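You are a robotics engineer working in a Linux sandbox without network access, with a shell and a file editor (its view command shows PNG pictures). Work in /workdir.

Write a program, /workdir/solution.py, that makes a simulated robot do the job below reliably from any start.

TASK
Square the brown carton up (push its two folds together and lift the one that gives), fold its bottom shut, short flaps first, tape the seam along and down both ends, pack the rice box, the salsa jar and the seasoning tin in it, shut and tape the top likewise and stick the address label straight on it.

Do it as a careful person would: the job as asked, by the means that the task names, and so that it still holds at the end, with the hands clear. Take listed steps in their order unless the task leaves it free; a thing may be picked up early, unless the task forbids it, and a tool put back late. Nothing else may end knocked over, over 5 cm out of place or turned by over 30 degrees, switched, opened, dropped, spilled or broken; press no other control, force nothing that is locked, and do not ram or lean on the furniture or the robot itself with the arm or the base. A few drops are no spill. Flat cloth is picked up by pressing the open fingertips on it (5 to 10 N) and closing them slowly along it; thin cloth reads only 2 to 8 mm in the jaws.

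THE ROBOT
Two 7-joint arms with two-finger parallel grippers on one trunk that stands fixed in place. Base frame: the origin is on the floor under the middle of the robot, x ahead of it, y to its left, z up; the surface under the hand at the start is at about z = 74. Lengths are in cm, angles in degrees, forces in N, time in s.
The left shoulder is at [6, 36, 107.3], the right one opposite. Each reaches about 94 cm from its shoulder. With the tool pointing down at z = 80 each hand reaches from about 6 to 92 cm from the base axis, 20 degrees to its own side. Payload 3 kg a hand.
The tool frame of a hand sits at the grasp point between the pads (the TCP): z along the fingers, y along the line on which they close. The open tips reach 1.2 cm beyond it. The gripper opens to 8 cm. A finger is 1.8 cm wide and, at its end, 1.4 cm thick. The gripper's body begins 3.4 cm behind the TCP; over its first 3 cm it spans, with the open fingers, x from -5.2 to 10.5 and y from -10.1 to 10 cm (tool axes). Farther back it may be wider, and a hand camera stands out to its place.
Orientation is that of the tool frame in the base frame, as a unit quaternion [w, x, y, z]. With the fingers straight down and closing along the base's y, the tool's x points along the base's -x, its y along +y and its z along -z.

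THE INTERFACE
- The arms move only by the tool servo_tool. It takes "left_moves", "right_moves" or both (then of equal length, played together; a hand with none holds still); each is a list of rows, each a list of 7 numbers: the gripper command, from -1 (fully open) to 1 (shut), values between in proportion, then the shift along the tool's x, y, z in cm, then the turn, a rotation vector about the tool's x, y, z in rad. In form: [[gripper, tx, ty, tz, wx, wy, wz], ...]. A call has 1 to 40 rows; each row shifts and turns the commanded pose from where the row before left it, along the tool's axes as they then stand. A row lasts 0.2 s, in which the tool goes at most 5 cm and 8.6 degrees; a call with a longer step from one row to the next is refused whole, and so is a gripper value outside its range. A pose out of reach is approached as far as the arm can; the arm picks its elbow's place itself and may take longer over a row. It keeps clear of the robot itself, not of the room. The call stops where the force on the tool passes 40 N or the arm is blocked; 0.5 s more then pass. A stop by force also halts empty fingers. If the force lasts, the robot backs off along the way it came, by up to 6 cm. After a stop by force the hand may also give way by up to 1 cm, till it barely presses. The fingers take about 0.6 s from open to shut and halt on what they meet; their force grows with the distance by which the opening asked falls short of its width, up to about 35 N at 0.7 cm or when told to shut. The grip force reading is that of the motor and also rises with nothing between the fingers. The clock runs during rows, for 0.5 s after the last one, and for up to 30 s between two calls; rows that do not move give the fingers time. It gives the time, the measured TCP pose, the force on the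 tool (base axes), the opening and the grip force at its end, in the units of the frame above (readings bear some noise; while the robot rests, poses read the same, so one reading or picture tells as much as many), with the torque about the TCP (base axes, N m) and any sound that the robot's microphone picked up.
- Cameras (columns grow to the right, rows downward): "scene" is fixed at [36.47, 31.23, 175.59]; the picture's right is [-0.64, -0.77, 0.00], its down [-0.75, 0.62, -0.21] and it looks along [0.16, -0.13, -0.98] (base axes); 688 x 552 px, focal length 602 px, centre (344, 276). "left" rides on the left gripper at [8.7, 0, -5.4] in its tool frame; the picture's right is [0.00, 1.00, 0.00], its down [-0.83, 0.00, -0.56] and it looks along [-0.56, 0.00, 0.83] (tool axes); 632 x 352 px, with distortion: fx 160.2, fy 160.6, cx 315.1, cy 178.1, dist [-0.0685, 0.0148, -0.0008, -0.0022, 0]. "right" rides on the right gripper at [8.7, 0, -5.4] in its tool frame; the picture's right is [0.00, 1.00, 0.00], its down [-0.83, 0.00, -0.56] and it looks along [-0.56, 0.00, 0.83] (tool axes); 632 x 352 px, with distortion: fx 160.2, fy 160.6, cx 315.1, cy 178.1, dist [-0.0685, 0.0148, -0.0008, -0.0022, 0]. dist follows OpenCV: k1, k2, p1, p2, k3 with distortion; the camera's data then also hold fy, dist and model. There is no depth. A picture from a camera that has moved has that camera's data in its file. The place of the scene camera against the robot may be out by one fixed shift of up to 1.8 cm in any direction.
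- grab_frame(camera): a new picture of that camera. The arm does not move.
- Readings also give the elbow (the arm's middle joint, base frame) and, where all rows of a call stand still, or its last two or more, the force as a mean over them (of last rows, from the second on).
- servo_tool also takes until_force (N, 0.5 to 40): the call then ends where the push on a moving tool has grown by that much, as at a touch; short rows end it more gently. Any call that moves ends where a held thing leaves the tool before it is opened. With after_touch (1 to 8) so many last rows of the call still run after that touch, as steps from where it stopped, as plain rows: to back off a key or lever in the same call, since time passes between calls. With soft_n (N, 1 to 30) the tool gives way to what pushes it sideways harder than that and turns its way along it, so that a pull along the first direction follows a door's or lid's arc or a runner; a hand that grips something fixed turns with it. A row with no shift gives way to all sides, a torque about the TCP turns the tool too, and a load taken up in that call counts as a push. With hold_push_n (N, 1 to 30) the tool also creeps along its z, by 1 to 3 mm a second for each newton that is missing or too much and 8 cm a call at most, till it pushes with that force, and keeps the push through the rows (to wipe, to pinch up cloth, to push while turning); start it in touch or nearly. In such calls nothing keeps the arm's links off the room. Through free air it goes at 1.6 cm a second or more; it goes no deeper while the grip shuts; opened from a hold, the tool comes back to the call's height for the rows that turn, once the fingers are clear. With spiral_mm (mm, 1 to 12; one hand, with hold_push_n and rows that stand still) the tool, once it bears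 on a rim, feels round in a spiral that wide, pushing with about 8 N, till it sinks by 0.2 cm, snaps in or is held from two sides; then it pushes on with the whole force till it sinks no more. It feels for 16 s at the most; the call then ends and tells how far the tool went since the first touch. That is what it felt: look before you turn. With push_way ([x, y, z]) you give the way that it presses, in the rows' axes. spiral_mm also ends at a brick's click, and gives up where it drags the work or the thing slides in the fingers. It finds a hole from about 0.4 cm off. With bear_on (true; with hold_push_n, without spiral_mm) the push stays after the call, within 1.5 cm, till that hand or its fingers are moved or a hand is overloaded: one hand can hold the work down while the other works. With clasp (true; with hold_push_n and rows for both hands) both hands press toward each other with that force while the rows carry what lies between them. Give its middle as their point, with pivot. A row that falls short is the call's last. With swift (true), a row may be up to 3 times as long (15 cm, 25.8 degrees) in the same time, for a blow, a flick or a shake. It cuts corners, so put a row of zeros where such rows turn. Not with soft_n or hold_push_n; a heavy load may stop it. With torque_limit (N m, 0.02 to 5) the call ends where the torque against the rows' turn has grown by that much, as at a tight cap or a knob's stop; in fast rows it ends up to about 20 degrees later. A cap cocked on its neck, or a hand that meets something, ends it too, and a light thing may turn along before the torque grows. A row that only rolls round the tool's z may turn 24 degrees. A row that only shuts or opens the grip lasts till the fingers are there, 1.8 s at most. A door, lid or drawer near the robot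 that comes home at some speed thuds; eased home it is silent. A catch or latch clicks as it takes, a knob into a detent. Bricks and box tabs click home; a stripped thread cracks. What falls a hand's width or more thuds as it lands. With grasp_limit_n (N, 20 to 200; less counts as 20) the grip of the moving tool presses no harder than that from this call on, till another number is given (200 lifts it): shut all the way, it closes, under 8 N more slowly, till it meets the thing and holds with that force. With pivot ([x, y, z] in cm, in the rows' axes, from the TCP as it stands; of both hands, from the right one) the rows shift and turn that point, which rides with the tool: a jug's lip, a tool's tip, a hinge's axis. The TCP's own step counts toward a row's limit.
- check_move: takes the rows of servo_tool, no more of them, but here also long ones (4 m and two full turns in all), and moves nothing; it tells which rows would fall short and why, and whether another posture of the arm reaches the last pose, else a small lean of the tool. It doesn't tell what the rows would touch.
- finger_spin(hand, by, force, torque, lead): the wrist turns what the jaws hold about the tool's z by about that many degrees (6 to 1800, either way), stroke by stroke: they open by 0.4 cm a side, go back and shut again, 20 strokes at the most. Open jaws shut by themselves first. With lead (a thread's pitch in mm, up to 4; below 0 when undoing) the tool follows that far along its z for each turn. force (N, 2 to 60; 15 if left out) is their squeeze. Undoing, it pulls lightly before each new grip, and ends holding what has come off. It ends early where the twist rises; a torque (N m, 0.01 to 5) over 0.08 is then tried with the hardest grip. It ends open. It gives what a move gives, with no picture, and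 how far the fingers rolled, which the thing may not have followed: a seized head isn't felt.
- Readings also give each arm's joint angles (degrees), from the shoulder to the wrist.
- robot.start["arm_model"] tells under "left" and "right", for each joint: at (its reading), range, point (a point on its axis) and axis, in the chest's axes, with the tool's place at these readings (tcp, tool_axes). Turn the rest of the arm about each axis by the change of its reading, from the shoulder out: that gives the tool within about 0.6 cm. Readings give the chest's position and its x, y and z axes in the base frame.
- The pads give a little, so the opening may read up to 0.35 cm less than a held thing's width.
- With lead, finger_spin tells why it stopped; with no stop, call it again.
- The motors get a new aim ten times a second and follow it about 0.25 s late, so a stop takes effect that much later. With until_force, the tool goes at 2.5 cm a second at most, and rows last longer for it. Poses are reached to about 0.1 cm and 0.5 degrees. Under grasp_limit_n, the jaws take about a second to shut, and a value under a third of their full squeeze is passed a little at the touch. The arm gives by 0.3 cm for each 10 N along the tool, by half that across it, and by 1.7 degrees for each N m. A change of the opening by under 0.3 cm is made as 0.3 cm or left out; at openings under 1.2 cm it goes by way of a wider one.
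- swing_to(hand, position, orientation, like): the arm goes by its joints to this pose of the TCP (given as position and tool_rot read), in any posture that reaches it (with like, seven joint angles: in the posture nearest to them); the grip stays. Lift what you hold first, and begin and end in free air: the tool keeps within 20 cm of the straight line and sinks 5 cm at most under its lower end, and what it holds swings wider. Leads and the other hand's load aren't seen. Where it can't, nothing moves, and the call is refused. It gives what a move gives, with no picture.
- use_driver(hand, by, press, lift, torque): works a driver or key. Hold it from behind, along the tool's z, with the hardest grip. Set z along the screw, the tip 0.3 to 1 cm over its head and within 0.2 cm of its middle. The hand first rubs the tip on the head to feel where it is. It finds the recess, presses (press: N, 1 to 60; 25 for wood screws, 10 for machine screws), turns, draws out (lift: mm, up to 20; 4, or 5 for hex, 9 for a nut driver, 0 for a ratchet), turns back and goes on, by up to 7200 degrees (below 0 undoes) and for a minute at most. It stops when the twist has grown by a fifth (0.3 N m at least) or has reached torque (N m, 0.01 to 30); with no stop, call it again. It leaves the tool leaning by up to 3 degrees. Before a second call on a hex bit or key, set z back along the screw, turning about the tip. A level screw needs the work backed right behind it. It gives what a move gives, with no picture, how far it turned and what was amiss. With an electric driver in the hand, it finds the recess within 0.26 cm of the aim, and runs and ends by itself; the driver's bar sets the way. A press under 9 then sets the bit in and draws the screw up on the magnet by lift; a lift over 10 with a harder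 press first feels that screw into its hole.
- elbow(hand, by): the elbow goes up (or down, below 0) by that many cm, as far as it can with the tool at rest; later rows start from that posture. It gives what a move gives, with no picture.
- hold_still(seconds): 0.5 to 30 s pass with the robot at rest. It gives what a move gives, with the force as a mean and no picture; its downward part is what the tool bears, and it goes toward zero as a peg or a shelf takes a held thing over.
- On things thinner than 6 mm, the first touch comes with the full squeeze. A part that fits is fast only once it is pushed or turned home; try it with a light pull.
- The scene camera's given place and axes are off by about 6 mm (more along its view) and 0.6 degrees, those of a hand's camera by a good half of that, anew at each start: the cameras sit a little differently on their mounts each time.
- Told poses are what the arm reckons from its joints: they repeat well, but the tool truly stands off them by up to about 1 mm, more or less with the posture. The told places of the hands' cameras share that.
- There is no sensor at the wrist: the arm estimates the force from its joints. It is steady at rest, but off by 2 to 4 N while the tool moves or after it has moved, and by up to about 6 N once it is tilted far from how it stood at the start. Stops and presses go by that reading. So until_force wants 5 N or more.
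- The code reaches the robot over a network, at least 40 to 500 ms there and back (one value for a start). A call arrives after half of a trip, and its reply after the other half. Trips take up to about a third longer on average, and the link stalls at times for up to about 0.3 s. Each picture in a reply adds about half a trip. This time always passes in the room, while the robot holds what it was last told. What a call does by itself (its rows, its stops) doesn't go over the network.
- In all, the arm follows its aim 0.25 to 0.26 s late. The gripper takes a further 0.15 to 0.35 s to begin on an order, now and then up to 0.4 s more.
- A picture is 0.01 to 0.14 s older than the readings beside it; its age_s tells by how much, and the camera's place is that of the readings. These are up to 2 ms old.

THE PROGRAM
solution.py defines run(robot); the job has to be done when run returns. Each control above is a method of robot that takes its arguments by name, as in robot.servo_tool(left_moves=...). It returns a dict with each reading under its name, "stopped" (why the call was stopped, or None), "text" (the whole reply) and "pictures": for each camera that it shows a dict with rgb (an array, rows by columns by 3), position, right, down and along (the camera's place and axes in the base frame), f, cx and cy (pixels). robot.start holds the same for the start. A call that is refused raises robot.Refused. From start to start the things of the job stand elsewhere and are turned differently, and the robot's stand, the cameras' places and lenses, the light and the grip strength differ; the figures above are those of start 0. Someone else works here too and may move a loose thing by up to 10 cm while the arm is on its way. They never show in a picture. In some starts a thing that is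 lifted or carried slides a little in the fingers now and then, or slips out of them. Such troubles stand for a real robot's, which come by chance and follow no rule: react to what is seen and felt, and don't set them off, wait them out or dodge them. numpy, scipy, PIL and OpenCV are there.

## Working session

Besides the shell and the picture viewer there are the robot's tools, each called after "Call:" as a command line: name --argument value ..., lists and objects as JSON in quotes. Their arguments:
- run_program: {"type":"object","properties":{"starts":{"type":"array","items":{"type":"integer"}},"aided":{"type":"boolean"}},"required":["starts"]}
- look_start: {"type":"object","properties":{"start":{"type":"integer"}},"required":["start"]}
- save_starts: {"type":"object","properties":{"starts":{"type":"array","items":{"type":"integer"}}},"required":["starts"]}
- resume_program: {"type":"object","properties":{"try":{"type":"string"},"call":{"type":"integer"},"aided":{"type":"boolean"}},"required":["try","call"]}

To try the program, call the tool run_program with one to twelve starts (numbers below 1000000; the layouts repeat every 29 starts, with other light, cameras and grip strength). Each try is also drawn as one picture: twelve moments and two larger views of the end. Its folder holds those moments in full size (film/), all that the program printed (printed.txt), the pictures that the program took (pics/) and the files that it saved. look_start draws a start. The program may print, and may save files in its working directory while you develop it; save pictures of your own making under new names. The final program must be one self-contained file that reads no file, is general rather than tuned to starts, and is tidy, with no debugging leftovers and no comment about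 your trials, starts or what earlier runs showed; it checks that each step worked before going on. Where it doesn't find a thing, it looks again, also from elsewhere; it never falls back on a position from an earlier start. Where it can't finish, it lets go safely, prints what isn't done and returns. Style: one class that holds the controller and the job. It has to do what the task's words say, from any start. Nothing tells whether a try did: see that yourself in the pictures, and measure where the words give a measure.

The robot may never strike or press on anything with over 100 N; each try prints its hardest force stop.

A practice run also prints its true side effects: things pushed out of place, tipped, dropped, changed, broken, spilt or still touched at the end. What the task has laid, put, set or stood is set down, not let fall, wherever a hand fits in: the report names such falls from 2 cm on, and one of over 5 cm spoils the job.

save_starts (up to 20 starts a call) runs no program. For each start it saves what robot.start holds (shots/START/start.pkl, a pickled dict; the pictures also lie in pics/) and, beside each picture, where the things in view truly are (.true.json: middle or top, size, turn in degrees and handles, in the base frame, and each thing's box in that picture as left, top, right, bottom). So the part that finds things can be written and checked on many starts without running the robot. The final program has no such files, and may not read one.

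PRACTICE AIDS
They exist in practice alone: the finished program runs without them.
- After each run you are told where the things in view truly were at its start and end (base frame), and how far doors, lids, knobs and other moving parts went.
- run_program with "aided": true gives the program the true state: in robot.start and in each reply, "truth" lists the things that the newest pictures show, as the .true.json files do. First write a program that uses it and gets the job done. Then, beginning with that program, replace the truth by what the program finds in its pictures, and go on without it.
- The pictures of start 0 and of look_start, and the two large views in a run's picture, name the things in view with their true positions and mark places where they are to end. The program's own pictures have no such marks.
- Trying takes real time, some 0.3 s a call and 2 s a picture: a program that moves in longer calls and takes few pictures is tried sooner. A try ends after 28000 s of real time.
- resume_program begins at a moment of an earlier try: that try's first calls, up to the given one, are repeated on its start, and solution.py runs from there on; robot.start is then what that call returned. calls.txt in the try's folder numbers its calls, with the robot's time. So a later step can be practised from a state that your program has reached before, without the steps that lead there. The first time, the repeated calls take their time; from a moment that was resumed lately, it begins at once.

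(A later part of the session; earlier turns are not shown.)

```bash
cd /workdir; sed -n 1,270p src/d_job.py
```

```text
    # Seeing

    def snap(self, hand):
        picture = self.note(self.robot.grab_frame(camera=hand))["pictures"][hand]
        view = make_view(picture, self.pose(hand)[:3, :3] @ self.mounts[hand])
        return prepare_view(view, np.concatenate([self.robot_balls(each) for each in HANDS]))

    def look(self, centre, height=HIGH):
        """The views of both hands, from left and right above a point."""
        centre = centre[:2] * min(1, 70 / np.linalg.norm(centre[:2]))
        above = frame((*centre, np.degrees(np.arctan2(centre[1], centre[0])) / 2), height)
        self.opening = {hand: OPEN for hand in HANDS}
        poses = {hand: above @ shift(-2.5, 20 * SIDE[hand]) @ turn(Y, 10) @ pointing(-Z, -X) for hand in HANDS}
        self.enter({hand: [self.gate(hand, pose)] for hand, pose in poses.items()}, self.obstacles())
        return [self.snap(hand) for hand in HANDS]

    def track(self, views, name, least=SEEN):
        """Bring a thing's place up to date if the views show it well enough, and tell whether they do."""
        model, old = self.model(name), self.places[name]
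        place, merit = fit(views, model, [old])
        if merit < WELL_SEEN:
            found = search(views, model, old, 22, self.obstacles(name))
            if found[1] > max(merit + 0.1, (SEEN + WELL_SEEN) / 2):
                place, merit = found
        if merit > least:
            period = 360 if model in ("gun", "label", "leaflet", "jar lying") else 180
            self.places[name] = np.array([*place[:2], old[2] + wrap(place[2] - old[2], period)])
        return merit > least

    def still_there(self, hands, name):
        """Look at a thing from where the hands are, and tell whether it is where it was."""
        before = self.places[name]
        seen = self.track([self.snap(hand) for hand in hands], name)
        return seen and np.linalg.norm((self.places[name] - before) * (1, 1, 0.05 * (self.model(name) != "jar"))) < 1.5

    def survey(self):
        """Find all the things, looking from further places until each is seen well."""
        views, merits = [], {}
        for offset in (GLANCES[0], *GLANCES):
            centre = self.places.get("carton", (55, 5))[:2] + offset
            views = views[-2:] + self.look(centre)
            for name in ("carton", *THINGS) if "carton" in self.places else ("carton",):
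                if merits.get(name, 0) < WELL_SEEN:
                    place, merit = search(views, self.model(name), centre, 62, self.obstacles(name))
                    if merit > merits.get(name, SEEN):
                        self.places[name], merits[name] = place, merit
            if len(merits) > len(THINGS) and min(merits.values()) > (SEEN + WELL_SEEN) / 2:
                break
        missing = [name for name in ("carton", *THINGS) if name not in merits and name != "leaflet"]
        if missing:
            raise RuntimeError("not found: " + ", ".join(missing))
        views = self.look(self.places["carton"])
        self.track(views, "carton")
        self.places["carton"][2] = wrap(self.places["carton"][2] + flat_turn(views, self.places["carton"]))
        self.table = table_of(views, {self.model(name): place for name, place in self.places.items()})

    def find(self, name):
        """A thing's place. If it has got lost, look all over the table, also for it lying."""
        for offset in GLANCES:
            if name not in self.places:
                centre = self.places["carton"][:2] + offset
                views, blocks = self.look(centre, HIGH + 4), self.obstacles()
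                found = {model: search(views, model, centre, 62, blocks) for model in MODELS if model.startswith(name)}
                model = max(found, key=lambda each: found[each][1])
                if found[model][1] > WELL_SEEN:
                    self.places[name], self.fallen[name] = found[model][0], model
        if name not in self.places:
            raise RuntimeError(f"the {name} is lost")
        return self.places[name]

    def inspect(self, *states):
        """Look at the carton, and take the one of these states that it shows best."""
        height = max(HIGH, TABLE + 18 + max(bounds(state)[1][2] for state in states))
        for offset in GLANCES:
            views = self.look(self.places["carton"][:2] + offset, height)
            self.state = max(states, key=lambda state: fit(views, state, [self.places["carton"]])[1])
            if self.track(views, "carton"):
                for name in THINGS[1:]:
                    if name in self.places:
                        self.track(views, name, WELL_SEEN)
                return views
        raise RuntimeError("the carton is not as it should be")

    # Choosing where to work

    def support(self, points):
        """How far the outermost of some points lies inside the table's edge."""
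        return -(np.asarray(points)[..., :2] @ self.table[:, :2].T + self.table[:, 2]).max()

    def spots(self):
        """Places for the carton on the table, each with a first cost."""
        start, corners = self.places["carton"], box(both_ways(LONG), both_ways(WIDE), (0,))
        for place in box(range(40, 73, 2), range(-40, 31, 2), range(-48, 37, 6)):
            support = self.support(apply(frame(place), corners))
            if support > -3:
                yield place, (np.linalg.norm((place - start)[:2]) / 25 + abs(place[2] - start[2]) / 100
                              + (max(2 - support, 0) / 3) ** 2 + ((place[2] - 0.4 * (place[1] - 10)) / 14) ** 2)

    def too_near(self, place):
        """The goods that a hand could not pick up beside the carton at a place."""
        room = [block(frame(place), (-25, -20, -1), (25, 20, 1))]
        return {name for name in GOODS if name in self.places and clearance(np.array([*self.places[name][:2], TABLE, 0]), room) < 0}

    def in_the_way(self, pose, task):
        return {name for name in GOODS if name in self.places and name not in task.without
                and clearance(placed(pose, task.balls), blocks_of(self.model(name), self.places[name])).min() < 0.6}

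    def costs(self, penalty, place, tasks, carrying):
        """Rate a place step by step, for tasks in the carton's frame and for carrying it there."""
        reach = np.concatenate([np.linalg.norm(apply(frame(place), task.wrists[hand]) - self.arms[hand]["points"][1], axis=1)
                                for task in tasks for hand in HANDS])
        yield penalty + (max(reach.max() - 70, 0) / 3) ** 2 + (max(27 - reach.min(), 0) / 2) ** 2
        aside = self.too_near(place)
        cost = 3 * len(aside)
        for index, (pose, task) in enumerate(stages(place, tasks, carrying), 1):
            blocking = self.in_the_way(pose, task) - aside
            aside |= blocking
            blocks = self.obstacles("carton", *task.without, *aside)
            cost += 3 * len(blocking) + crowding(clearance(placed(pose, task.balls), blocks).min(), 1.5)
            if index >= len(tasks) or cost >= UNFIT:
                yield cost
                cost = 0
        for pose, task in reversed(list(stages(place, tasks, carrying))):
            cost = self.effort(ways_of(task.script, pose), self.obstacles("carton", *task.without, *aside))
            yield cost / 2 + UNFIT * (cost > 10)

    def settle(self, *groups):
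        """Choose among options (penalty, place, tasks, carrying), take goods out of the way, and carry the carton there."""
        _, place, tasks, carrying = self.choose(*(((option, self.costs(*option)) for option in group) for group in groups))
        chosen = list(stages(place, tasks, carrying))
        for name in sorted(self.too_near(place).union(*(self.in_the_way(*stage) for stage in chosen))):
            self.set_aside(name, place, np.concatenate([placed(pose, task.balls) for pose, task in chosen]))
        if carrying:
            self.carry(carrying().script, place)
        return tasks

    def choose(self, *groups):
        """The best option of the first group that has one."""
        for options in groups:
            choice = cheapest(options)
            if choice is not None:
                return choice
        raise RuntimeError("there is no room for it within reach")

    # The carton

    def approach(self, script, pose=shift(z=TABLE)):
        """Play the first move of a script, which brings the hands near the carton."""
        self.enter(ways_of(script, pose), self.obstacles("carton"))
        self.play(script[:1], pose)
        place = self.places["carton"]
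        if self.state == "flat" and not self.still_there(HANDS, "carton"):
            raise RuntimeError("the carton has been moved")
        self.places["carton"] = place       # it was measured better from above

    def perform(self, scripts, opening=OPEN):
        """Play that one of some scripts which suits the carton's place best."""
        pose, blocks = frame(self.places["carton"]), self.obstacles("carton")
        script = min(scripts, key=lambda each: self.effort(ways_of(each, pose), blocks, True))
        self.opening = {hand: opening for hand in HANDS}
        self.approach(script, pose)
        self.play(script[1:], pose)

    def carry(self, script, end):
        """Play a script that clasps the carton, if both hands then feel it between them."""
        self.opening = {hand: OPEN for hand in HANDS}
        self.approach(script)
        self.play(script[1:2])
        free = self.force("left") - self.force("right")
        self.play(script[2:3])
        across = (self.aim["left"] - self.aim["right"])[:3, 3]
        if (self.force("left") - self.force("right") - free) @ across < 4 * np.linalg.norm(across):
            self.play(script[1::-1])
            raise RuntimeError("the hands do not feel the carton")
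        try:
            self.play(script[3:-2])
        except RuntimeError:
            ways = ways_of(script[:-2])
            done = np.argmin([np.linalg.norm(pose - self.aim["left"]) for pose in ways["left"]])
            self.move({hand: way[done::-1] for hand, way in ways.items()}, 1, 5, jolts=2)
            raise
        self.places["carton"] = np.array(end)
        self.play(script[-2:])

    def square(self):
        start, zero = self.places["carton"], np.zeros(3)
        tasks = {lean: [task_of(squaring(lean)), task_of(turning(zero, zero, 1))] for lean in (0, 12)}
        stays = [(lean / 12, start, tasks[lean], None) for lean in tasks]

        def slides():
            clasps = sorted((sum(self.costs(abs(offset) / 7, start, [task_of(sliding(zero, zero, bearing, offset, 0))], None)),
                             bearing, offset) for bearing in (0, 90, 180) for offset in (0, -7, 7))
            for (end, cost), (extra, *clasp), delay in itertools.product(self.spots(), clasps[:4], (0, 0.5)):
                if extra < UNFIT and (delay == 0 or abs(end[2] - start[2]) > 30):
                    yield cost + extra / 4, end, tasks[12], partial(carrying_task, sliding, "flat", start, end, *clasp, delay)

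        script = self.settle(stays, slides())[0].script
        self.inspect("flat")
        self.perform([script], 4)

    def roll(self, quarter, choices):
        """Roll the carton by a quarter turn, to a place that suits one of some lists of tasks."""
        self.settle((cost, end, tasks, partial(carrying_task, turning, self.state, self.places["carton"], end, quarter))
                    for end, cost in self.spots() for tasks in choices)

    def upturn(self):
        tape = task_of(sum(taping(UPTURNED), []), ["gun"], GUN_BALLS)
        onward = task_of(turning(np.zeros(3), np.zeros(3), 2))
        self.roll(1, [[onward, task_of(script), tape] for script in either_way(folding_bottom())])

    def turn_over(self):
        tape = task_of(sum(taping(UPRIGHT), []), ["gun", *GOODS], GUN_BALLS)
        last = task_of(turning(np.zeros(3), np.zeros(3), 3))
        self.roll(2 if self.state == "bottom taped" else 3,
                  [[last, task_of(spread), task_of(fold, GOODS), tape]
                   for fold, spread in zip(either_way(folding_top()), either_way(spreading()))])

    # The gun and the goods

    def grasp_options(self, name, hands, onward=None, leans=(0,)):
        """The options (hand, grasp, width, opening) of taking a thing, rated also for the way onward."""
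        pose, blocks = frame(self.places[name]), self.obstacles(name)

        def grasp_costs(cost, hand, grasp, width, opening):
            way = stretch({hand: [shift(z=6) @ pose @ grasp, pose @ grasp]}, 1, 10)[hand]
            yield cost + np.linalg.norm(pose[:3, 3] - self.arms[hand]["points"][1]) / 15
            yield sum(crowding(gap + 0.5, 1.7) for gap in (clearance(hand_balls(way, opening), blocks).min(), (opening - width) / 2))
            yield self.effort({hand: way[[0, -1]]}, blocks)
            yield self.effort({hand: onward(grasp, width)}, self.obstacles(name, "carton")) if onward else 0

        for hand, (cost, grasp, width), room in itertools.product(hands, grasps(self.model(name), leans), (2.4, 1.4, 0.7)):
            option = hand, grasp, width, min(width + room, OPEN)
            yield option, grasp_costs(cost, *option)

    def pick(self, name, *how):
        """Take a thing up in the way that suits best."""
        for _ in range(6):
            hand, grasp, width, opening = self.choose(self.grasp_options(name, *how))
            pose = frame(self.places[name]) @ grasp
            self.enter_alone(hand, [shift(z=8) @ pose, pose], opening, self.obstacles(name))
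            if self.close_in(hand, name, grasp):
                self.grip(0, hand)
                if abs(self.width(hand) - width) < 0.6:
                    self.held = Held(hand, name, self.places.pop(name), grasp, width)
                    self.load[hand] = GUN_BALLS if name == "gun" else placed(np.linalg.inv(grasp), lattice(*bounds(self.model(name))))
                    self.go(hand, shift(z=2) @ self.aim[hand], step=1, rest=1)
                    self.go(hand, shift(z=9) @ self.aim[hand], step=2)
                    return self.held
                self.grip(opening, hand)
            self.go(hand, at_height(self.aim[hand], TABLE + 24))
            if not self.track([self.snap(hand)], name, (SEEN + WELL_SEEN) / 2):
                del self.places[name]
                self.find(name)
        raise RuntimeError(f"the {name} could not be grasped")

    def close_in(self, hand, name, grasp):
        """Lower the open hand round a thing, looking twice on the way. False if it is no longer there."""
        top = TABLE + bounds(self.model(name))[1][2] + TIP
        self.go(hand, at_height(frame(self.places[name]) @ grasp, top + 6), step=3, rest=1)
        if not self.still_there([hand], name):
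            return False
        pose = frame(self.places[name]) @ grasp
        self.go(hand, at_height(pose, top + 1), step=3, rest=1)
        return self.still_there([hand], name) and not self.go(hand, pose, step=0.5, until_force=8)

    def holding(self):
        return self.width(self.held.hand) > self.held.width - 0.6

    def set_down(self, pose, room):
```

```bash
cd /workdir; sed -n 271,523p src/d_job.py
```

```text
        """Bring the held thing above a pose of the hand, lower it until it stands, and let go."""
        hand, name, _, _, width = self.held
        above = shift(z=12 if name == "gun" else 20) @ pose
        self.enter({hand: [above, pose]}, self.obstacles("carton"))
        self.go(hand, above)
        if not self.holding():
            raise RuntimeError(f"the {name} has slipped out")
        self.go(hand, shift(z=2.5) @ pose, step=2.5, rest=2)
        if self.go(hand, shift(z=-0.4) @ pose, step=0.3, until_force=7):
            self.go(hand, shift(z=0.15) @ self.aim[hand])
        self.grip(width + room, hand)
        self.held, self.load[hand] = None, ()
        self.go(hand, self.aim[hand] @ shift(z=-3), step=1)
        self.go(hand, shift(z=12) @ self.aim[hand])

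    def put_back(self):
        name, place = self.held.name, self.home if self.held.name == "gun" else self.held.place
        self.set_down(frame(place) @ self.held.grasp, 2.4)
        self.places[name] = place

    def take_gun(self):
        """Pick up the gun. It belongs where it lay first, or where someone else has since moved it."""
        before = self.find("gun")
        place = self.pick("gun", ["right"]).place
        if self.home is None or np.linalg.norm((place - before)[:2]) > 3:
            self.home = place

    def gun_is_home(self):
        off = self.find("gun") - self.home
        return np.hypot(*off[:2]) < 3 and abs(wrap(off[2])) < 18

    def return_gun(self):
        if not self.gun_is_home():
            self.take_gun()
            self.put_back()
            self.inspect(self.state)

    def set_aside(self, name, work, swept):
        """Move one of the goods to a free place on the table that is within reach and well away from the work."""
        here, blocks, leans = self.places[name], self.obstacles(name), (0, 35, -35)
        size, swept = np.linalg.norm(bounds(self.model(name))[1][:2]), swept[swept[:, 2] < TABLE + 15]
        shoulders = {hand: self.arms[hand]["points"][1, :2] for hand in HANDS}
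        packers = [hand for hand in HANDS if np.linalg.norm(shoulders[hand] - work[:2]) < 78]
        hand = self.choose(*(self.grasp_options(name, hands, None, leans) for hands in (packers, HANDS)))[0]
        needed = [shoulders[each] for each in ([hand] if hand in packers else HANDS)]

        def spot_costs(place):
            reach = np.linalg.norm(place[:2] - needed, axis=1)
            yield (np.linalg.norm(place - here) / 30 + (max(42 - np.linalg.norm((place - work)[:2]), 0) / 6) ** 2
                   + (max(reach.max() - 64, 32 - reach.min(), 0) / 5) ** 2 + crowding(self.support(place) - size - 1, 4))
            room = np.array([(*place[:2], TABLE + 3, size + 2), (*place[:2], TABLE + 20, 11)])
            yield crowding(clearance(room, blocks).min(), 6)
            yield crowding((np.linalg.norm(swept[:, :2] - place[:2], axis=1) - swept[:, 3]).min() - size, 6)

        spots = [np.array([x, y, here[2]]) for x in range(24, 91, 2) for y in range(-80, 81, 2)]
        place = self.choose((spot, spot_costs(spot)) for spot in spots)
        held = self.pick(name, [hand], lambda grasp, _: [frame(place, z) @ grasp for z in (TABLE + 20, TABLE)], leans)
        self.set_down(frame(place) @ held.grasp, 2.4)
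        self.places[name] = place

    def tape(self, hinge):
        parts, start = taping(hinge), self.places["carton"]
        tasks = [task_of(sum(parts, []), ["gun"], GUN_BALLS)]
        self.settle([(0, start, tasks, None)],
                    ((cost, end, tasks, partial(carrying_task, shoving, self.state, start, end, hinge)) for end, cost in self.spots()))
        if self.places["carton"] is not start:
            self.inspect(self.state)
        pose = frame(self.places["carton"])
        self.take_gun()
        self.opening["left"], straight = OPEN, self.width("right")
        self.enter(ways_of(sum(parts, []), pose), self.obstacles("carton"))
        if self.width("right") > straight + 0.08:
            raise RuntimeError("the gun has turned in the fingers")
        self.play(parts[0], pose)
        offset = np.zeros(3)
        for part, direction, give in zip(parts[1:], (-pose[:3, 0], -Z, pose[:3, 0]), (0.15, 0.08, 0.2)):
            self.bear(direction, give, first=part is parts[1])
            offset += direction * (((self.aim["right"] - pose @ part[0][1][0][1])[:3, 3] - offset) @ direction)
            if part is parts[-1]:       # turning in the fingers, the gun has lowered its roller
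                offset[2] += 7 * (self.width("right") - straight)
            self.play(part, pose, offset)
        self.put_back()

    def bear(self, direction, give, first):
        """Press the roller on a face, until the turning gun has spread the fingers so far at most.

        At first, press only until tape unrolls.
        """
        heard, width = len(self.sounds), self.width("right")
        self.feel("right", direction, 6.5, lambda: self.width("right") > width + give or (
            first and any("rip" in sound for sound in self.sounds[heard:])))

    def taped(self, before, state):
        """Tell by sight whether tape runs along the seam and down both ends."""
        views, pose, top = self.inspect(state, before), frame(self.places["carton"]), bounds(state)[1][2]
        self.state = before
        if not shows_tape(views, pose, [(x, top) for x in np.linspace(-10.5, 10.5, 15)]):
            return False
        for end in (-1, 1):
            hand, _ = self.enter_best([[pose @ shift(end * LONG, 0, top + 9) @ turn(Z, yaw) @ shift(4 * end) @ pointing(-Z, end * X)]
                                       for yaw in (0, -45, 45)], OPEN)
            if not shows_tape([self.snap(hand)], pose, [(end * (LONG + SKIN), top - down) for down in (1.2, 2.2, 3.2)]):
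                return False
        self.state = state
        return True

    def pack(self, name):
        def onward(grasp, width):
            end = frame(self.places["carton"]) @ stowing(name, grasp, width)
            return [shift(z=20) @ end, end]

        self.find(name)
        if cheapest(self.grasp_options(name, HANDS, onward)) is None:
            self.set_aside(name, self.places["carton"], placed(frame(self.places["carton"]), lattice(*bounds(self.state))))
        held = self.pick(name, HANDS, onward)
        self.set_down(onward(held.grasp, held.width)[1], 1.2)

    def packed(self, name):
        area = filling(self.inspect("spread"), frame(self.places["carton"]))
        if area < self.filled + 11:
            return False
        self.filled = area
        self.places.pop(name, None)
        return True

    # The label

    def stick_label(self):
        """Peel the label off its feeder by the overhang, and lay it on the carton from its far end on."""
        feeder, carton = frame(self.places["label"]), frame(self.places["carton"])

        def label_costs(hand, tilt, side):
            way, blocks = feeder @ peeling(tilt, side), self.obstacles("label")
            yield abs(tilt - 45) / 10 + crowding(clearance(hand_balls(way), blocks).min(), 1.5)
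            yield self.effort({hand: way}, blocks)
            yield self.effort({hand: carton @ laying(side)}, self.obstacles("carton"))

        hand, tilt, side = self.choose((option, label_costs(*option))
                                       for option in itertools.product(HANDS, (37, 45, 53), (1, -1)))
        way = feeder @ peeling(tilt, side)
        self.enter_alone(hand, way, 4.6, self.obstacles("label"))
        self.go(hand, way[0], rest=1)
        if not self.still_there([hand], "label"):
            raise RuntimeError("the label is not where it was")
        self.go(hand, way[1], step=1, rest=1)
        self.grip(0, hand)
        self.go(hand, *way[2:], step=0.7)
        self.load[hand] = [(0, 0, z, 3) for z in (4, 8)]
        way = carton @ laying(side)
        self.enter({hand: way}, self.obstacles("carton"))
        self.go(hand, way[0], rest=3)
        self.go(hand, *way[1:-3], step=0.5, rest=2)
        self.opening[hand], self.load[hand] = 1.4, ()
        self.go(hand, way[-3], rest=4)
        self.go(hand, *way[-2:], step=0.4)

    def label_place(self):
        """The label's place, if it is seen lying straight on the carton."""
        views, pose = self.inspect("top taped"), frame(self.places["carton"]) @ LABEL_PLACE
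        place, merit = fit(views, "stuck label", [(*pose[:2, 3], self.places["carton"][2])])
        return place if merit > SEEN and abs(wrap(place[2] - self.places["carton"][2], 180)) < 10 else None

    def press_label(self):
        """Dab the label down all over; wiping would drag the carton along."""
        pose = frame(self.label_place(), TABLE + UPRIGHT + SKIN + TIP)
        hand, way = self.enter_best([[pose @ shift(x, 0, 1) @ pointing(-Z, side * X) for x in np.linspace(4.6, -4.6, 5)]
                                     for side in (1, -1)], 0)
        for opening, spots in ((0, way), (4, way[::-1])):
            self.grip(opening, hand)
            for spot in spots:
                self.go(hand, spot, shift(z=-0.6) @ spot, step=1, rest=1)
                self.feel(hand, -Z, 7)
                self.go(hand, spot, step=1)

    # The job

    def get_clear(self, hand):
        self.aim[hand] = self.pose(hand)
        self.shunned[hand].append(self.joints(hand))
        out = (self.aim[hand][:3, 3] - self.arms[hand]["points"][1]) * (1, 1, 0)
        for length in (0, 7):       # an arm that is folded up too far has to reach out before it can rise
            with contextlib.suppress(*self.troubles):
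                self.go(hand, shift(*length * out / np.linalg.norm(out)) @ self.aim[hand] @ shift(z=-2), step=1, jolts=2)
                return self.rise(hand)

    def let_go(self):
        """After a mishap, get both hands clear, and put back what they hold or find what they have lost."""
        for _ in range(4):
            for hand in HANDS:
                self.get_clear(hand)
            with contextlib.suppress(*self.troubles):
                if self.held and self.holding():
                    return self.put_back()
                lost, self.held, self.load = self.held, None, {hand: () for hand in HANDS}
                return lost and self.find(lost.name)

    def attempt(self, step, worked):
        """Do a step until it is seen to have worked; give the last trouble if it never does."""
        self.shunned = {hand: [] for hand in HANDS}
        for _ in range(6):
            trouble = "it does not look done"
            for action in (step, worked, worked, worked):
                try:
                    done = action()
                except self.troubles as error:
                    done, trouble = None, str(error)
                    self.let_go()
                if self.held or (action is worked and done is not None):
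                    break
            if done or done is None:
                break
        return None if done else trouble

    def became(self, before, after):
        self.inspect(after, before)
        return self.state == after

    def steps(self):
        """The steps of the job: what each is, how it is done, and how it is checked."""
        def perform(script):
            return partial(self.perform, either_way(script))

        def became(*states):
            return partial(self.became, *states)

        return_gun = "put the tape gun back", self.return_gun, self.gun_is_home
        return [("find the things", self.survey, lambda: self.table is not None),
                ("square the carton up", self.square, became("flat", "tall")),
                ("stand it on its top", self.upturn, became("tall", "tube")),
                ("fold its bottom", perform(folding_bottom()), became("tube", "bottom folded")),
                ("tape its bottom", partial(self.tape, UPTURNED), partial(self.taped, "bottom folded", "bottom taped")),
                return_gun,
                ("turn it on its side", self.turn_over, became("bottom taped", "on its side")),
                ("turn it upright", self.turn_over, became("on its side", "open")),
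                ("spread its top flaps", perform(spreading()), became("open", "spread")),
                *((f"pack the {name}", partial(self.pack, name), partial(self.packed, name)) for name in GOODS),
                ("fold its top", perform(folding_top()), became("spread", "top folded")),
                ("tape its top", partial(self.tape, UPRIGHT), partial(self.taped, "top folded", "top taped")),
                return_gun,
                ("lay the label on it", self.stick_label, lambda: self.label_place() is not None),
                ("press the label down", self.press_label, lambda: self.label_place() is not None)]

    def work(self):
        steps = self.steps()
        for index, (_, step, worked) in enumerate(steps):
            trouble = self.attempt(step, worked)
            if trouble:
                print(f"Not done ({trouble}):", "; ".join(what for what, _, _ in steps[index:]))
                return


def run(robot):
    Packer(robot).work()
```

```bash
cd /workdir; cat src/b_ways.py; cat src/a_models.py
```

```text
# The hands' ways in the carton's frame: x runs along the seam, away from the robot, and z up from the table.
# A script is a list of moves; each is the length of its steps and a list of (left, right) poses, in which
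# None holds a hand still.

def touching(point, orientation, part=(0, 0, TIP)):
    """The pose in which a part of the tool, given in its own axes, is at a point."""
    return shift(*point) @ orientation @ shift(*np.negative(part))


def opposite(pose):
    return pose, turn(Z, 180) @ pose


def only(hand, poses):
    return [(pose, None) if hand == "left" else (None, pose) for pose in poses]


def raised(pair, height):
    return [shift(z=height) @ pose for pose in pair]


def either_way(script):
    """A script, and its image in a mirror along the seam, in which the hands exchange their parts."""
    mirror = np.diag([1.0, -1.0, 1.0, 1.0])
    return script, [(step, [[None if pose is None else mirror @ pose @ mirror for pose in pair[::-1]] for pair in pairs])
                    for step, pairs in script]


def ways_of(script, pose=shift(z=TABLE)):
    return {hand: [pose @ each for each in itertools.accumulate(way, lambda a, b: a if b is None else b)]
            for hand, way in zip(HANDS, zip(*(pair for _, pairs in script for pair in pairs)))}


Task = collections.namedtuple("Task", "script wrists balls without")
Held = collections.namedtuple("Held", "hand name place grasp width")


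def task_of(script, without=(), load=()):
    """A script with its wrists' places, the room that it takes, and the things that are then out of its way."""
    ways = stretch(ways_of(script, np.eye(4)), 2, 10)
    wrists = {hand: way[:, :3, 3] - 27 * way[:, :3, 2] for hand, way in ways.items()}
    balls = np.r_[hand_balls(ways["left"]).reshape(-1, 4), hand_balls(ways["right"], OPEN, load).reshape(-1, 4)]
    return Task(script, wrists, balls[np.unique(np.round(balls), axis=0, return_index=True)[1]], without)


def carrying_task(kind, state, start, *how):
    """The task of carrying the carton by a script of some kind; lying flat, it may nudge things."""
    task = task_of(kind(start, *how))
    carried = np.array(ways_of(task.script[2:-2], np.eye(4))["left"])
    body = lattice(*bounds(state)) - (0, 0, 0, 1.5 * (state == "flat"))
    room = placed(carried @ np.linalg.inv(carried[0]) @ frame(start, 0), body)
    return task._replace(balls=np.r_[task.balls, room.reshape(-1, 4)])


def stages(place, tasks, carrying):
    """Each task with the pose of its frame."""
    yield from ((frame(place), task) for task in tasks)
    if carrying:
        yield shift(z=TABLE), carrying()


def sliding(start, end, bearing, offset, delay):
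    """Clasp the flat carton by two edges, the left hand at a bearing, and slide it; it turns after a share of the way."""
    half, lean, squeeze, cameras = (19.5, 15, 0.55, (-X, X)) if bearing == 90 else (13.1, 0, 0.3, (-X * cos(bearing),) * 2)

    def ends(share, gap, height):
        shares = np.clip(np.array([share, share, share - delay]) / (1 - delay), 0, 1)
        return [frame(start + shares * (end - start), height) @ turn(Z, bearing)
                @ touching((side * (half + gap + lean / 100), offset, 0.15), turn(Y, -side * lean) @ pointing(-Z, camera),
                           (-0.9 * side * camera[0], 0, TIP)) for side, camera in zip((1, -1), cameras)]

    return [(3, [ends(0, 1, 12), ends(0, 1, 2)]), (1, [ends(0, 1, 0)]), (0.4, [ends(0, -squeeze, 0)]),
            (1.5, [ends(share, -squeeze, 0) for share in np.linspace(0, 1, 21)]),
            (0.6, [ends(1, 1, 0)]), (3, [ends(1, 1, 12)])]


def squaring(lean):
    """Push the folds together and lift the right one; bend the walls past square, so that they spring back to it."""
    def folds(opened, push=0.0, tipped=None, right_tilt=None):
        if tipped is None:
            tipped = np.interp(opened, (10, 30, 50, 90, 130, 160), (0, 6, 20, 37, 55, 68))
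        lifted = opened - tipped
        left_tilt = 45 if right_tilt else np.interp(lifted, (10, 24, 30, 80), (-lean, 0, 0, 45))
        corner = np.array([0, 8 if right_tilt else np.interp(opened, (50, 125), (-3.5, 8)), 0.35])
        right_tilt = right_tilt or np.interp(lifted, (3, 12), (-lean, 0)) + np.interp(tipped, (20, 70), (0, 45))
        out = np.interp(opened, (2, 60), (0, 0.3)) - push
        return (touching(corner + (0, 23 * cos(tipped) + out, 23 * sin(tipped)), turn(X, -left_tilt) @ pointing(-Z, Y),
                         (-0.9, 0, np.interp(tipped, (0, 10), (1.0, 0.4)))),
                touching(corner + (0, -16 * cos(lifted) - out, 16 * sin(lifted)),
                         turn(X, right_tilt) @ pointing(-Z, -Y), (-0.9, 0, 0.45)))

    opening = [folds(angle, np.interp(angle, (6, 12, 20, 30, 50), (1.05, 0.7, 0.4, 0.25, 0)))
               for angle in (4, 6, 9, 12, 16, *range(20, 131, 5), 133)]
    back = [folds(angle, 0, np.interp(angle, (95, 133), (60, 56.3)), 45) for angle in range(125, 99, -5)]
    back += [folds(angle, 0, tipped, tilt)
             for angle, tipped, tilt in ((97, 65, 42), (95, 72, 38), (93, 80, 35), (92, 86, 34))]
    left, right = back[-1]
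    return [(3, [raised(folds(2, -1), 12), raised(folds(2, -1), 2)]), (1, [folds(2, -1)]), (0.5, [folds(2, 1.05)]),
            (1, opening[:12]), (1, opening[12:]), (1, opening[-1:] * 38), (1, back), (0.5, [(shift(y=6) @ left, shift(y=-2) @ right)]),
            (3, [(shift(0, 9, 3) @ left, shift(0, -3, 14) @ right)])]


def turning(start, end, quarter, lift=1.5):
    """Clasp the long walls and roll the carton on by a quarter turn: 1 upturns it, 2 and 3 set it upright."""
    (along, up), hands_roll, squeeze = {1: ((-6, -2), -90, 0.5), 2: ((5.5, -1.5), -20, 0.5),
                                        3: ((5.5, WALL / 2 + 3), -90, 1.1)}[quarter]
    rise = 1.3 if quarter == 1 else 0       # rising as they close, the hands let a leaning carton square itself
    corners = box(both_ways(LONG + 0.2), (0,), (-13.1 if quarter == 1 else -WALL / 2 - 0.25, 13.1))

    def clasp(share, gap, height=0):
        roll = turn(Y, 90 * (quarter + share))
        body = frame(start + share * (end - start), height - apply(roll, corners)[:, 2].min())
        return [body @ shift(*apply(roll, [(along, side * (WIDE + SKIN + gap + TIP), up)])[0])
                @ turn(Y, hands_roll + 90 * share) @ pointing(-side * Y, Z) for side in (1, -1)]

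    return [(3, [clasp(0, 5, 8), clasp(0, 4)]), (1, [clasp(0, 1.8, -rise)]), (0.3, [clasp(0, -squeeze)]),
            (1, [clasp(0, -squeeze, lift)]), (2, [clasp(share, -squeeze, lift) for share in np.linspace(0, 1, 13)]),
            (0.7, [clasp(1, -squeeze)]), (1, [clasp(1, 1), clasp(1, 3.5)]), (3, [clasp(1, 5, 8)])]


def shoving(start, end, hinge):
    """Clasp the long walls of the standing carton, and slide it."""
    def walls(share, gap, height=0):
        return [frame(start + share * (end - start), height) @ pose for pose in opposite(
            touching((0, WIDE + SKIN + gap, hinge - 2.5), turn(X, -75) @ pointing(-Z, Y), (-0.9, 0, TIP)))]

    return [(3, [walls(0, 5, 14), walls(0, 4)]), (1, [walls(0, 1.8)]), (0.3, [walls(0, -0.5)]),
            (1, [walls(share, -0.5) for share in np.linspace(0, 1, 7)]), (1, [walls(1, 3.5)]), (3, [walls(1, 5, 14)])]


def short_flaps(hinge, inward, up, aside=0, yaw=0):
    """The inner fingers at the short flaps, so far inward of their hinges and above them."""
    far, near = (touching((LONG - inward, aside, hinge - 0.35 + up),
                          turn(Y, lean) @ turn(Z, yaw) @ turn(X, -10) @ pointing(-Z, Y), (0, -5.4, TIP))
                 for lean in (np.interp(inward, (-1, 3), (-18, 0)), 0))
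    return far, turn(Z, 180) @ near


def long_flaps(hinge, inward, up, lean=20):
    return opposite(touching((0, WIDE - inward, hinge + up), turn(X, -lean) @ pointing(-Z, Y), (-0.9, 0, TIP)))


def round_the_corners(hinge):
    return opposite(shift(11, 13, hinge + 11) @ turn(X, -15) @ pointing(-Z, Y))


def folding_bottom():
    """Fold the short flaps far in, so that they spring back level, and then the long ones."""
    def short(*points):
        return [short_flaps(UPTURNED, *point, yaw=-10) for point in points]

    def long(*points):
        return [long_flaps(UPTURNED, *point, 25) for point in points]

    return [(3, short((-2, 11), (-1.5, 7))), (1.5, short((0, 7), (1.2, 6.6), (2.6, 5.2), (3.6, 3), (3.8, 0))),
            (1.5, short((3.8, -2), (3.3, -3.4), (2.6, -3.5))), (2.5, short((3.6, -3.2), (3.8, 0), (3, 4), (0, 10))),
            (3, [round_the_corners(UPTURNED), *long((-4, 11), (-1.5, 4.6))]),
            (0.8, long(*((radius * sin(angle), radius * cos(angle)) for radius, angle in np.linspace((4.6, 0), (5, 88), 9)))),
            (3, long((4, 4), (-1, 9), (-8, 12)))]


def spreading():
    """Bend the top flaps outward, to make room for the hands."""
    return [(3, [short_flaps(UPRIGHT, 2.8, up) for up in (12, 6.2)]),
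            (1.5, [short_flaps(UPRIGHT, 1.4 - 6.3 * sin(a), 6.3 * cos(a) + 0.2 * sin(a)) for a in np.linspace(0, 85, 7)]),
            (2.5, [short_flaps(UPRIGHT, -2, 6), short_flaps(UPRIGHT, -1, 12)]),
            (3, [round_the_corners(UPRIGHT), long_flaps(UPRIGHT, 3.6, 12), long_flaps(UPRIGHT, 3.6, 6)]),
            (1.5, [long_flaps(UPRIGHT, 1.9 - 6 * sin(a), 6 * cos(a) + 0.6) for a in np.linspace(0, 45, 5)]),
            (3, [long_flaps(UPRIGHT, 2, 8), long_flaps(UPRIGHT, 0, 14)])]


def folding_top():
    """Fold the short flaps; the left hand holds both down while the right hand shuts its long flap on them."""
    def short(*points):
        return [(short_flaps(UPRIGHT, inward + 9.4, *rest)[0], short_flaps(UPRIGHT, inward, *rest)[1])
                for inward, *rest in points]

    def long(hand, *points):
        return only(hand, [long_flaps(UPRIGHT, *point)[HANDS.index(hand)] for point in points])

    def one(hand, *points):
        return only(hand, [pair[HANDS.index(hand)] for pair in short(*points)])

    arc = (-2.5, 6.6), (0, 7), (1.2, 6.6), (2.6, 5.7), (3.4, 4.5), (4, 2.5), (4.2, 0.3)
    return [(3, short((-7.5, 11), (-7, 4.8))),
            (1.5, short((-5, 5), (-2.5, 6.3), (0, 6.8, 0.5), (1.2, 6.6, 1.5), (2.6, 5.7, 2.7), (4, 4, 3.5),
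                        (5, 2.4, 4.5), (5.2, 0.6, 4.5))),
            (1.5, one("right", (5.2, -0.2, 4.5)) + one("left", (7.65, 0.6, 4.5), (7.65, 0.1, 4.5))),
            (3, one("right", (4, 3, 4.5), (2, 11, 4.5)) + only("right", round_the_corners(UPRIGHT)[1:])
             + long("right", (-5.5, 11), (-4.3, 6.3))),
            (1.5, long("right", *arc)),
            (3, one("left", (7.65, 11, 4.5)) + long("left", (-5.5, 11), (-4.3, 6.3))), (1.5, long("left", *arc)),
            (3, [long_flaps(UPRIGHT, *point) for point in ((4, 4), (-1, 9), (-8, 14))])]


# The hand on the gun's handle, in the gun's frame. It leans so that the camera keeps the gun from drooping.
GUN_GRIP = shift(-4, -1.7, 2.6) @ turn(Y, -15) @ pointing(-Z, -X)
ROLLER = shift(14.2, -5.15, 3.35)
GUN_BALLS = placed(np.linalg.inv(GUN_GRIP), np.array(
    [(x, -1.7, 2.9, 1.6) for x in (-14, -11, -8)]
    + [(x, y, z, radius) for z in (1.2, 4.6) for x, y, radius in (
        (14.2, -5.15, 1.2), (12, -2.5, 1.2), (10, 0, 1.2), *((3.6 + 4.1 * cos(a), 0.9 + 4.1 * sin(a), 1.2) for a in range(0, 360, 45)))]))


def rolling(hinge, along, up, tilt):
    """The right hand, with the gun's roller at a point and its handle raised by the tilt."""
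    return shift(along, 0, hinge + up) @ turn(Y, tilt) @ turn(X, 90) @ np.linalg.inv(ROLLER) @ GUN_GRIP


def pressing(hinge, along, up, tilt):
    """The left hand, with one finger on each long flap."""
    return touching((along, 0, hinge + up), turn(Y, -tilt) @ pointing(-Z, -X), (0.9 * np.sign(tilt), 0, TIP))


def taping(hinge):
    """Roll the tape up the far wall, along the seam and down the near wall, and draw the gun off to cut it.

    Each part but the first begins where the roller is felt to bear on a face.
    """
    def gun(*points):
        return only("right", [rolling(hinge, *point) for point in points])

    def holder(*points):
        return only("left", [pressing(hinge, *point) for point in points])

    steadying = touching((7, 4.5, hinge), turn(X, -30) @ pointing(-Z, -X), (0, 5.4, TIP))
    aside = only("left", [shift(y=6) @ pressing(hinge, -9, 5, 20), shift(-8, 16, 8) @ steadying])
    return ([(3, [(shift(y=6) @ pressing(hinge, -8, 12, 40), shift(y=-8) @ rolling(hinge, 10, 11, 62)),
                  (pressing(hinge, -8, 9, 40), rolling(hinge, 15, 8, 72))] + holder((-8, 7, 40))),
             (1.5, holder((-8, 1, 40))), (0.4, holder((-8, -0.35, 40))), (3, gun((15, -4, 79), (13.8, -4, 82)))],
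            [(0.7, gun((12.4, -4, 82), (12.1, -3.6, 82), (11.7, -0.6, 82))),
             (0.5, gun((12.9, 0.6, 82), (12.6, 1.6, 82), (11.6, 2, 82), (10.3, 2, 82)))],
            [(1, gun((10.3, 1, 82), (-2, 1, 90))), (3, holder((-8, 3, 40)) + aside),
             (1, gun((-3.5, 1, 75), (-5, 0.95, 60), (-6, 0.8, 45), (-7, 0.7, 36))),
             (3, only("left", [shift(0, 10, 10) @ steadying, shift(0, 2, 8) @ steadying, shift(z=1.5) @ steadying])),
             (0.3, only("left", [shift(z=-0.6) @ steadying])), (1, gun((-11.3, 0.7, 36))),
             (0.5, gun((-12.6, 1.1, 33), (-13.8, 0.5, 28), (-13.8, -1.2, 17)))],
            [(0.7, gun((-12.4, -1.2, 17), (-12.4, -0.6, 17), (-12.1, -4.6, 17))),
             (1, gun((-14.5, -4.6, 36), (-18, -5.5, 54), (-23.5, -6, 70))),
             (3, [(shift(0, 8, 14) @ steadying, rolling(hinge, -23.5, 4, 70))])])


FLOOR = 0.65        # the height of the carton's floor
SLOTS = {"rice": (4.6, 2.7), "jar": (-4.7, -3.2), "tin": (-4.7, 3.2)}       # where the TCP lets each go


def grasps(name, leans=(0,)):
    """The ways to hold a thing from above: (cost, the hand's pose in the thing's frame, the width held)."""
    if name == "gun":
        return [(0, GUN_GRIP, 2.2)]
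    length, width, height = np.ptp(bounds(name), axis=0)
    options = {"rice": [(off / 3, yaw, off, width) for yaw in (0, 180) for off in (1.2, 2.4)],
               "tin": [(0, yaw, 0, width) for yaw in (0, 180)] + [(1.5, yaw, 0, length) for yaw in (90, 270)],
               "jar": [(0, yaw, 0, width) for yaw in range(0, 360, 30)]}
    options = options.get(name, [(0, yaw, 1.8 if length > 8 else -0.6, width) for yaw in (0, 180)])
    height -= 2.2 if name == "jar lying" else 0.6
    return [(cost + abs(lean) / 10, turn(Z, yaw) @ shift(off, 0, height) @ turn(Y, lean) @ pointing(-Z, -X), held)
            for cost, yaw, off, held in options for lean in leans]


def stowing(name, grasp, width):
    """The hand's pose when a thing, leaning inward, touches the carton's floor, or the hand fits no deeper."""
    x, y = SLOTS[name]
    out = np.sign(x)
    return (shift(x - out * width / 2, y, FLOOR) @ turn(Y, -8 * out) @ shift(out * width / 2, 0, max(grasp[2, 3], 6.3))
            @ pointing(-Z, -np.sign(y) * Y))


def peeling(tilt, side):
    """The hand's way in the label's frame: up to its overhang, round that, and away with it."""
    pinch = shift(-3.42, 0, 7.5) @ turn(Y, tilt) @ shift(-1.9) @ pointing(X, side * Y)
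    return [pinch @ shift(z=-5), pinch,
            *(shift(x, 0, z) @ pinch for x, z in ((0.3, 2), (1.5, 4.3), (3, 6.6), (5, 9.5), (5, 14)))]


LABEL_PLACE = shift(0, 4.0, UPRIGHT + SKIN)     # the middle of the left top flap


def laying(side):
    """The hand's way that sets the label's far end down, lowers the rest, and draws the finger out."""
    points = [(5.7 - chord * cos(angle), chord * sin(angle))
              for angle, chord in ((53, 10.8), (52, 10.7), (40, 10.7), (25, 10.6), (14.5, 10.5))]
    points = [np.add(points[0], (0, 3)), *points, *np.add(points[-1], ((0, 0.4), (-3, 0.6), (-4, 5)))]
    return [LABEL_PLACE @ shift(x, 0, z) @ turn(Y, 45) @ pointing(X, side * Y) for x, z in points]


def box(xs, ys, zs):
    return np.array(list(itertools.product(xs, ys, zs)), float)


def drum(x, y, radius, zs):
    return np.array([(x + radius * cos(a), y + radius * sin(a), z) for a in range(0, 360, 15) for z in zs])


def both_ways(half):
    return -half, half


def bounds(name):
    points = np.concatenate([points for _, points in MODELS[name]])
    return points.min(0), points.max(0)


def lattice(low, high):
    """Small balls that fill a box."""
    points = box(*(np.linspace(a, b, 2 + int((b - a) / 3)) for a, b in zip(low, high)))
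    return np.c_[points, np.zeros(len(points))]


def blocks_of(name, place):
    if name == "leaflet":
        return [block(frame(place) @ LEAFLET, (0, -21.5, -20), (25, 21.5, 31))]
    if name == "jar":
        return [block(frame(place) @ turn(Z, a), (-2.7, -1.5, -5), (2.7, 1.5, 7)) for a in (0, 60, 120)]
    return [block(frame(place), points.min(0) - 5 * Z * (points[:, 2].min() < 2), points.max(0))
            for _, points in MODELS[name]]


def carton(hinge, short, long):
    """The standing carton, with its upper flaps folded in by these angles."""
    parts = [box(both_ways(LONG + SKIN), both_ways(WIDE + SKIN), (0, hinge + SKIN))]
    for side in (1, -1):
        parts.append(np.concatenate([box((side * (LONG - out * sin(short)),), both_ways(WIDE - 0.3),
                                         (hinge - 0.35 + out * cos(short),)) for out in (0, FLAP)]))
        parts.append(np.concatenate([box(both_ways(LONG - 0.2), (side * (WIDE - out * sin(long)),),
                                         (hinge + out * cos(long),)) for out in (0, FLAP)]))
    return [("card", part) for part in parts]


LONG, WIDE = 11.65, 8.2             # from the carton's middle to the hinges of its short and long flaps
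WALL, FLAP = 10.1, 8.05             # the height of its walls and of its flaps
UPTURNED, UPRIGHT = 18.2, 10.4      # the height of the upper hinges, upside down and the right way up
SKIN = 0.15                         # its outer faces lie this far outside the hinges
PAD_EDGE = [(0.76, 5.0, 0.95), (0.76, 5.0, -0.44), (-0.98, 5.0, -0.44)]     # of the open finger at +y
RIM = 0.8
LEAFLET = shift(-9.6) @ turn(Y, 34)     # the leaflet leans back from its lower edge

# Hue (or None), saturation and brightness of each colour, where the table's grey has brightness 1.
COLOURS = {"brown": ((15, 38), (0.24, 0.9), (0.2, 9)), "card": ((15, 46), (0.2, 1.1), (-0.1, 9)),
           "yellow": ((35, 55), (0.45, 2), (0.3, 9)), "cream": ((24, 55), (0.15, 0.6), (1.3, 9)),
           "gold": ((33, 58), (0.28, 2), (0.3, 9)), "red": ((-18, 14), (0.36, 2), (0.2, 9)),
           "orange": ((16, 36), (0.45, 2), (0.3, 9)), "green": ((85, 175), (0.22, 2), (-1, 9)),
           "white": (None, (-1, 0.25), (1.25, 9)), "silver": (None, (-1, 0.28), (1.15, 999)),
           "pale": (None, (-1, 0.35), (0.4, 9)),
           "slate": ((170, 280), (-0.02, 0.6), (-1, 0.9)), "dark": (None, (-1, 0.45), (-1, 0.5))}

# A model is a list of convex parts, each in front of those before it, with the colours that it may show.
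MODELS = {
    "flat": [("brown", box(both_ways(13.1), both_ways(19.5), (0.3, 0.9)))],
    "tall": [("card", box(both_ways(13.1), both_ways(WIDE + SKIN), (0, 2 * (LONG + SKIN))))],
    "tube": carton(UPTURNED, 0, 0), "bottom folded": carton(UPTURNED, 90, 46),
    "bottom taped": carton(UPTURNED, 90, 90),
    "on its side": [("card", box((-13.1, 5.3), both_ways(WIDE + SKIN), (0, 2 * (LONG + SKIN))))],
    "open": carton(UPRIGHT, 0, 0), "spread": carton(UPRIGHT, -41, -19),
    "top folded": carton(UPRIGHT, 60, 46), "top taped": carton(UPRIGHT, 90, 90),
    "rice": [("yellow cream", box(both_ways(5.25), both_ways(2.0), (0, 7.2)))],
    "jar": [("red pale", drum(0, 0, 2.7, (0, 5.8))), ("gold pale", drum(0, 0, 2.6, (6.0, 7.0)))],
    "tin": [("green pale", box(both_ways(2.8), both_ways(1.7), (0, 7.0))),
            ("silver", box(both_ways(2.8), both_ways(1.7), (7.0, 7.4)))],
    "rice lying": [("yellow cream pale", box(both_ways(5.25), both_ways(3.6), (0, 4)))],
    "jar lying": [(colours, drum(2.7, 0, 2.7, xs)[:, ::-1]) for colours, xs in (("red pale", (-3.5, 2.3)), ("gold", (2.5, 3.5)))],
    "tin lying": [("green pale", box(both_ways(3.7), both_ways(2.8), (0, 3.4)))],
    "tin on edge": [("green pale", box(both_ways(3.7), both_ways(1.7), (0, 5.6)))],
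    "gun": [("red", box((-15.2, -2.4), (-2.8, -0.6), (1.3, 4.5))),
            ("orange dark", np.r_[drum(14.2, -5.15, 1.1, (0.9, 5.3)), box((6.0,), (2.0,), (0.9, 5.3))]),
            ("orange", drum(3.6, 0.9, 5.3, (0.9, 5.4))), ("red", drum(3.6, 0.9, 3.8, (5.5,)))],
    "label": [("slate dark", box((-3.3, 8.5), both_ways(6.0), (0, 7.4))),
              ("white", box(both_ways(5.7), both_ways(3.8), (7.5,)))],
    "stuck label": [("white", box(both_ways(5.7), both_ways(3.8), (UPRIGHT + SKIN,)))],
    "leaflet": [(colour, apply(LEAFLET, box((0,), ys, zs))) for colour, ys, zs in (
        ("white", both_ways(21), (0, 10)), ("brown", (-4.4, 4.4), (2.3, 7.8)), ("brown", (-18.5, -9), (1.2, 8.2)))],
}
GOODS = "rice", "jar", "tin"
THINGS = "leaflet", "gun", "label", *GOODS
SEEN, WELL_SEEN = 0.1, 0.4      # the merits of a fit that shows a thing, and of one that leaves no doubt
YAWS = {"jar": (0,), "flat": range(0, 180, 15), "rice": range(0, 180, 20), "tin": range(0, 180, 30),
        "leaflet": range(-75, 76, 15)}
GLANCES = np.array([(0, 0), (-5, 22), (-5, -22), (10, 0)])      # where else to look from
```

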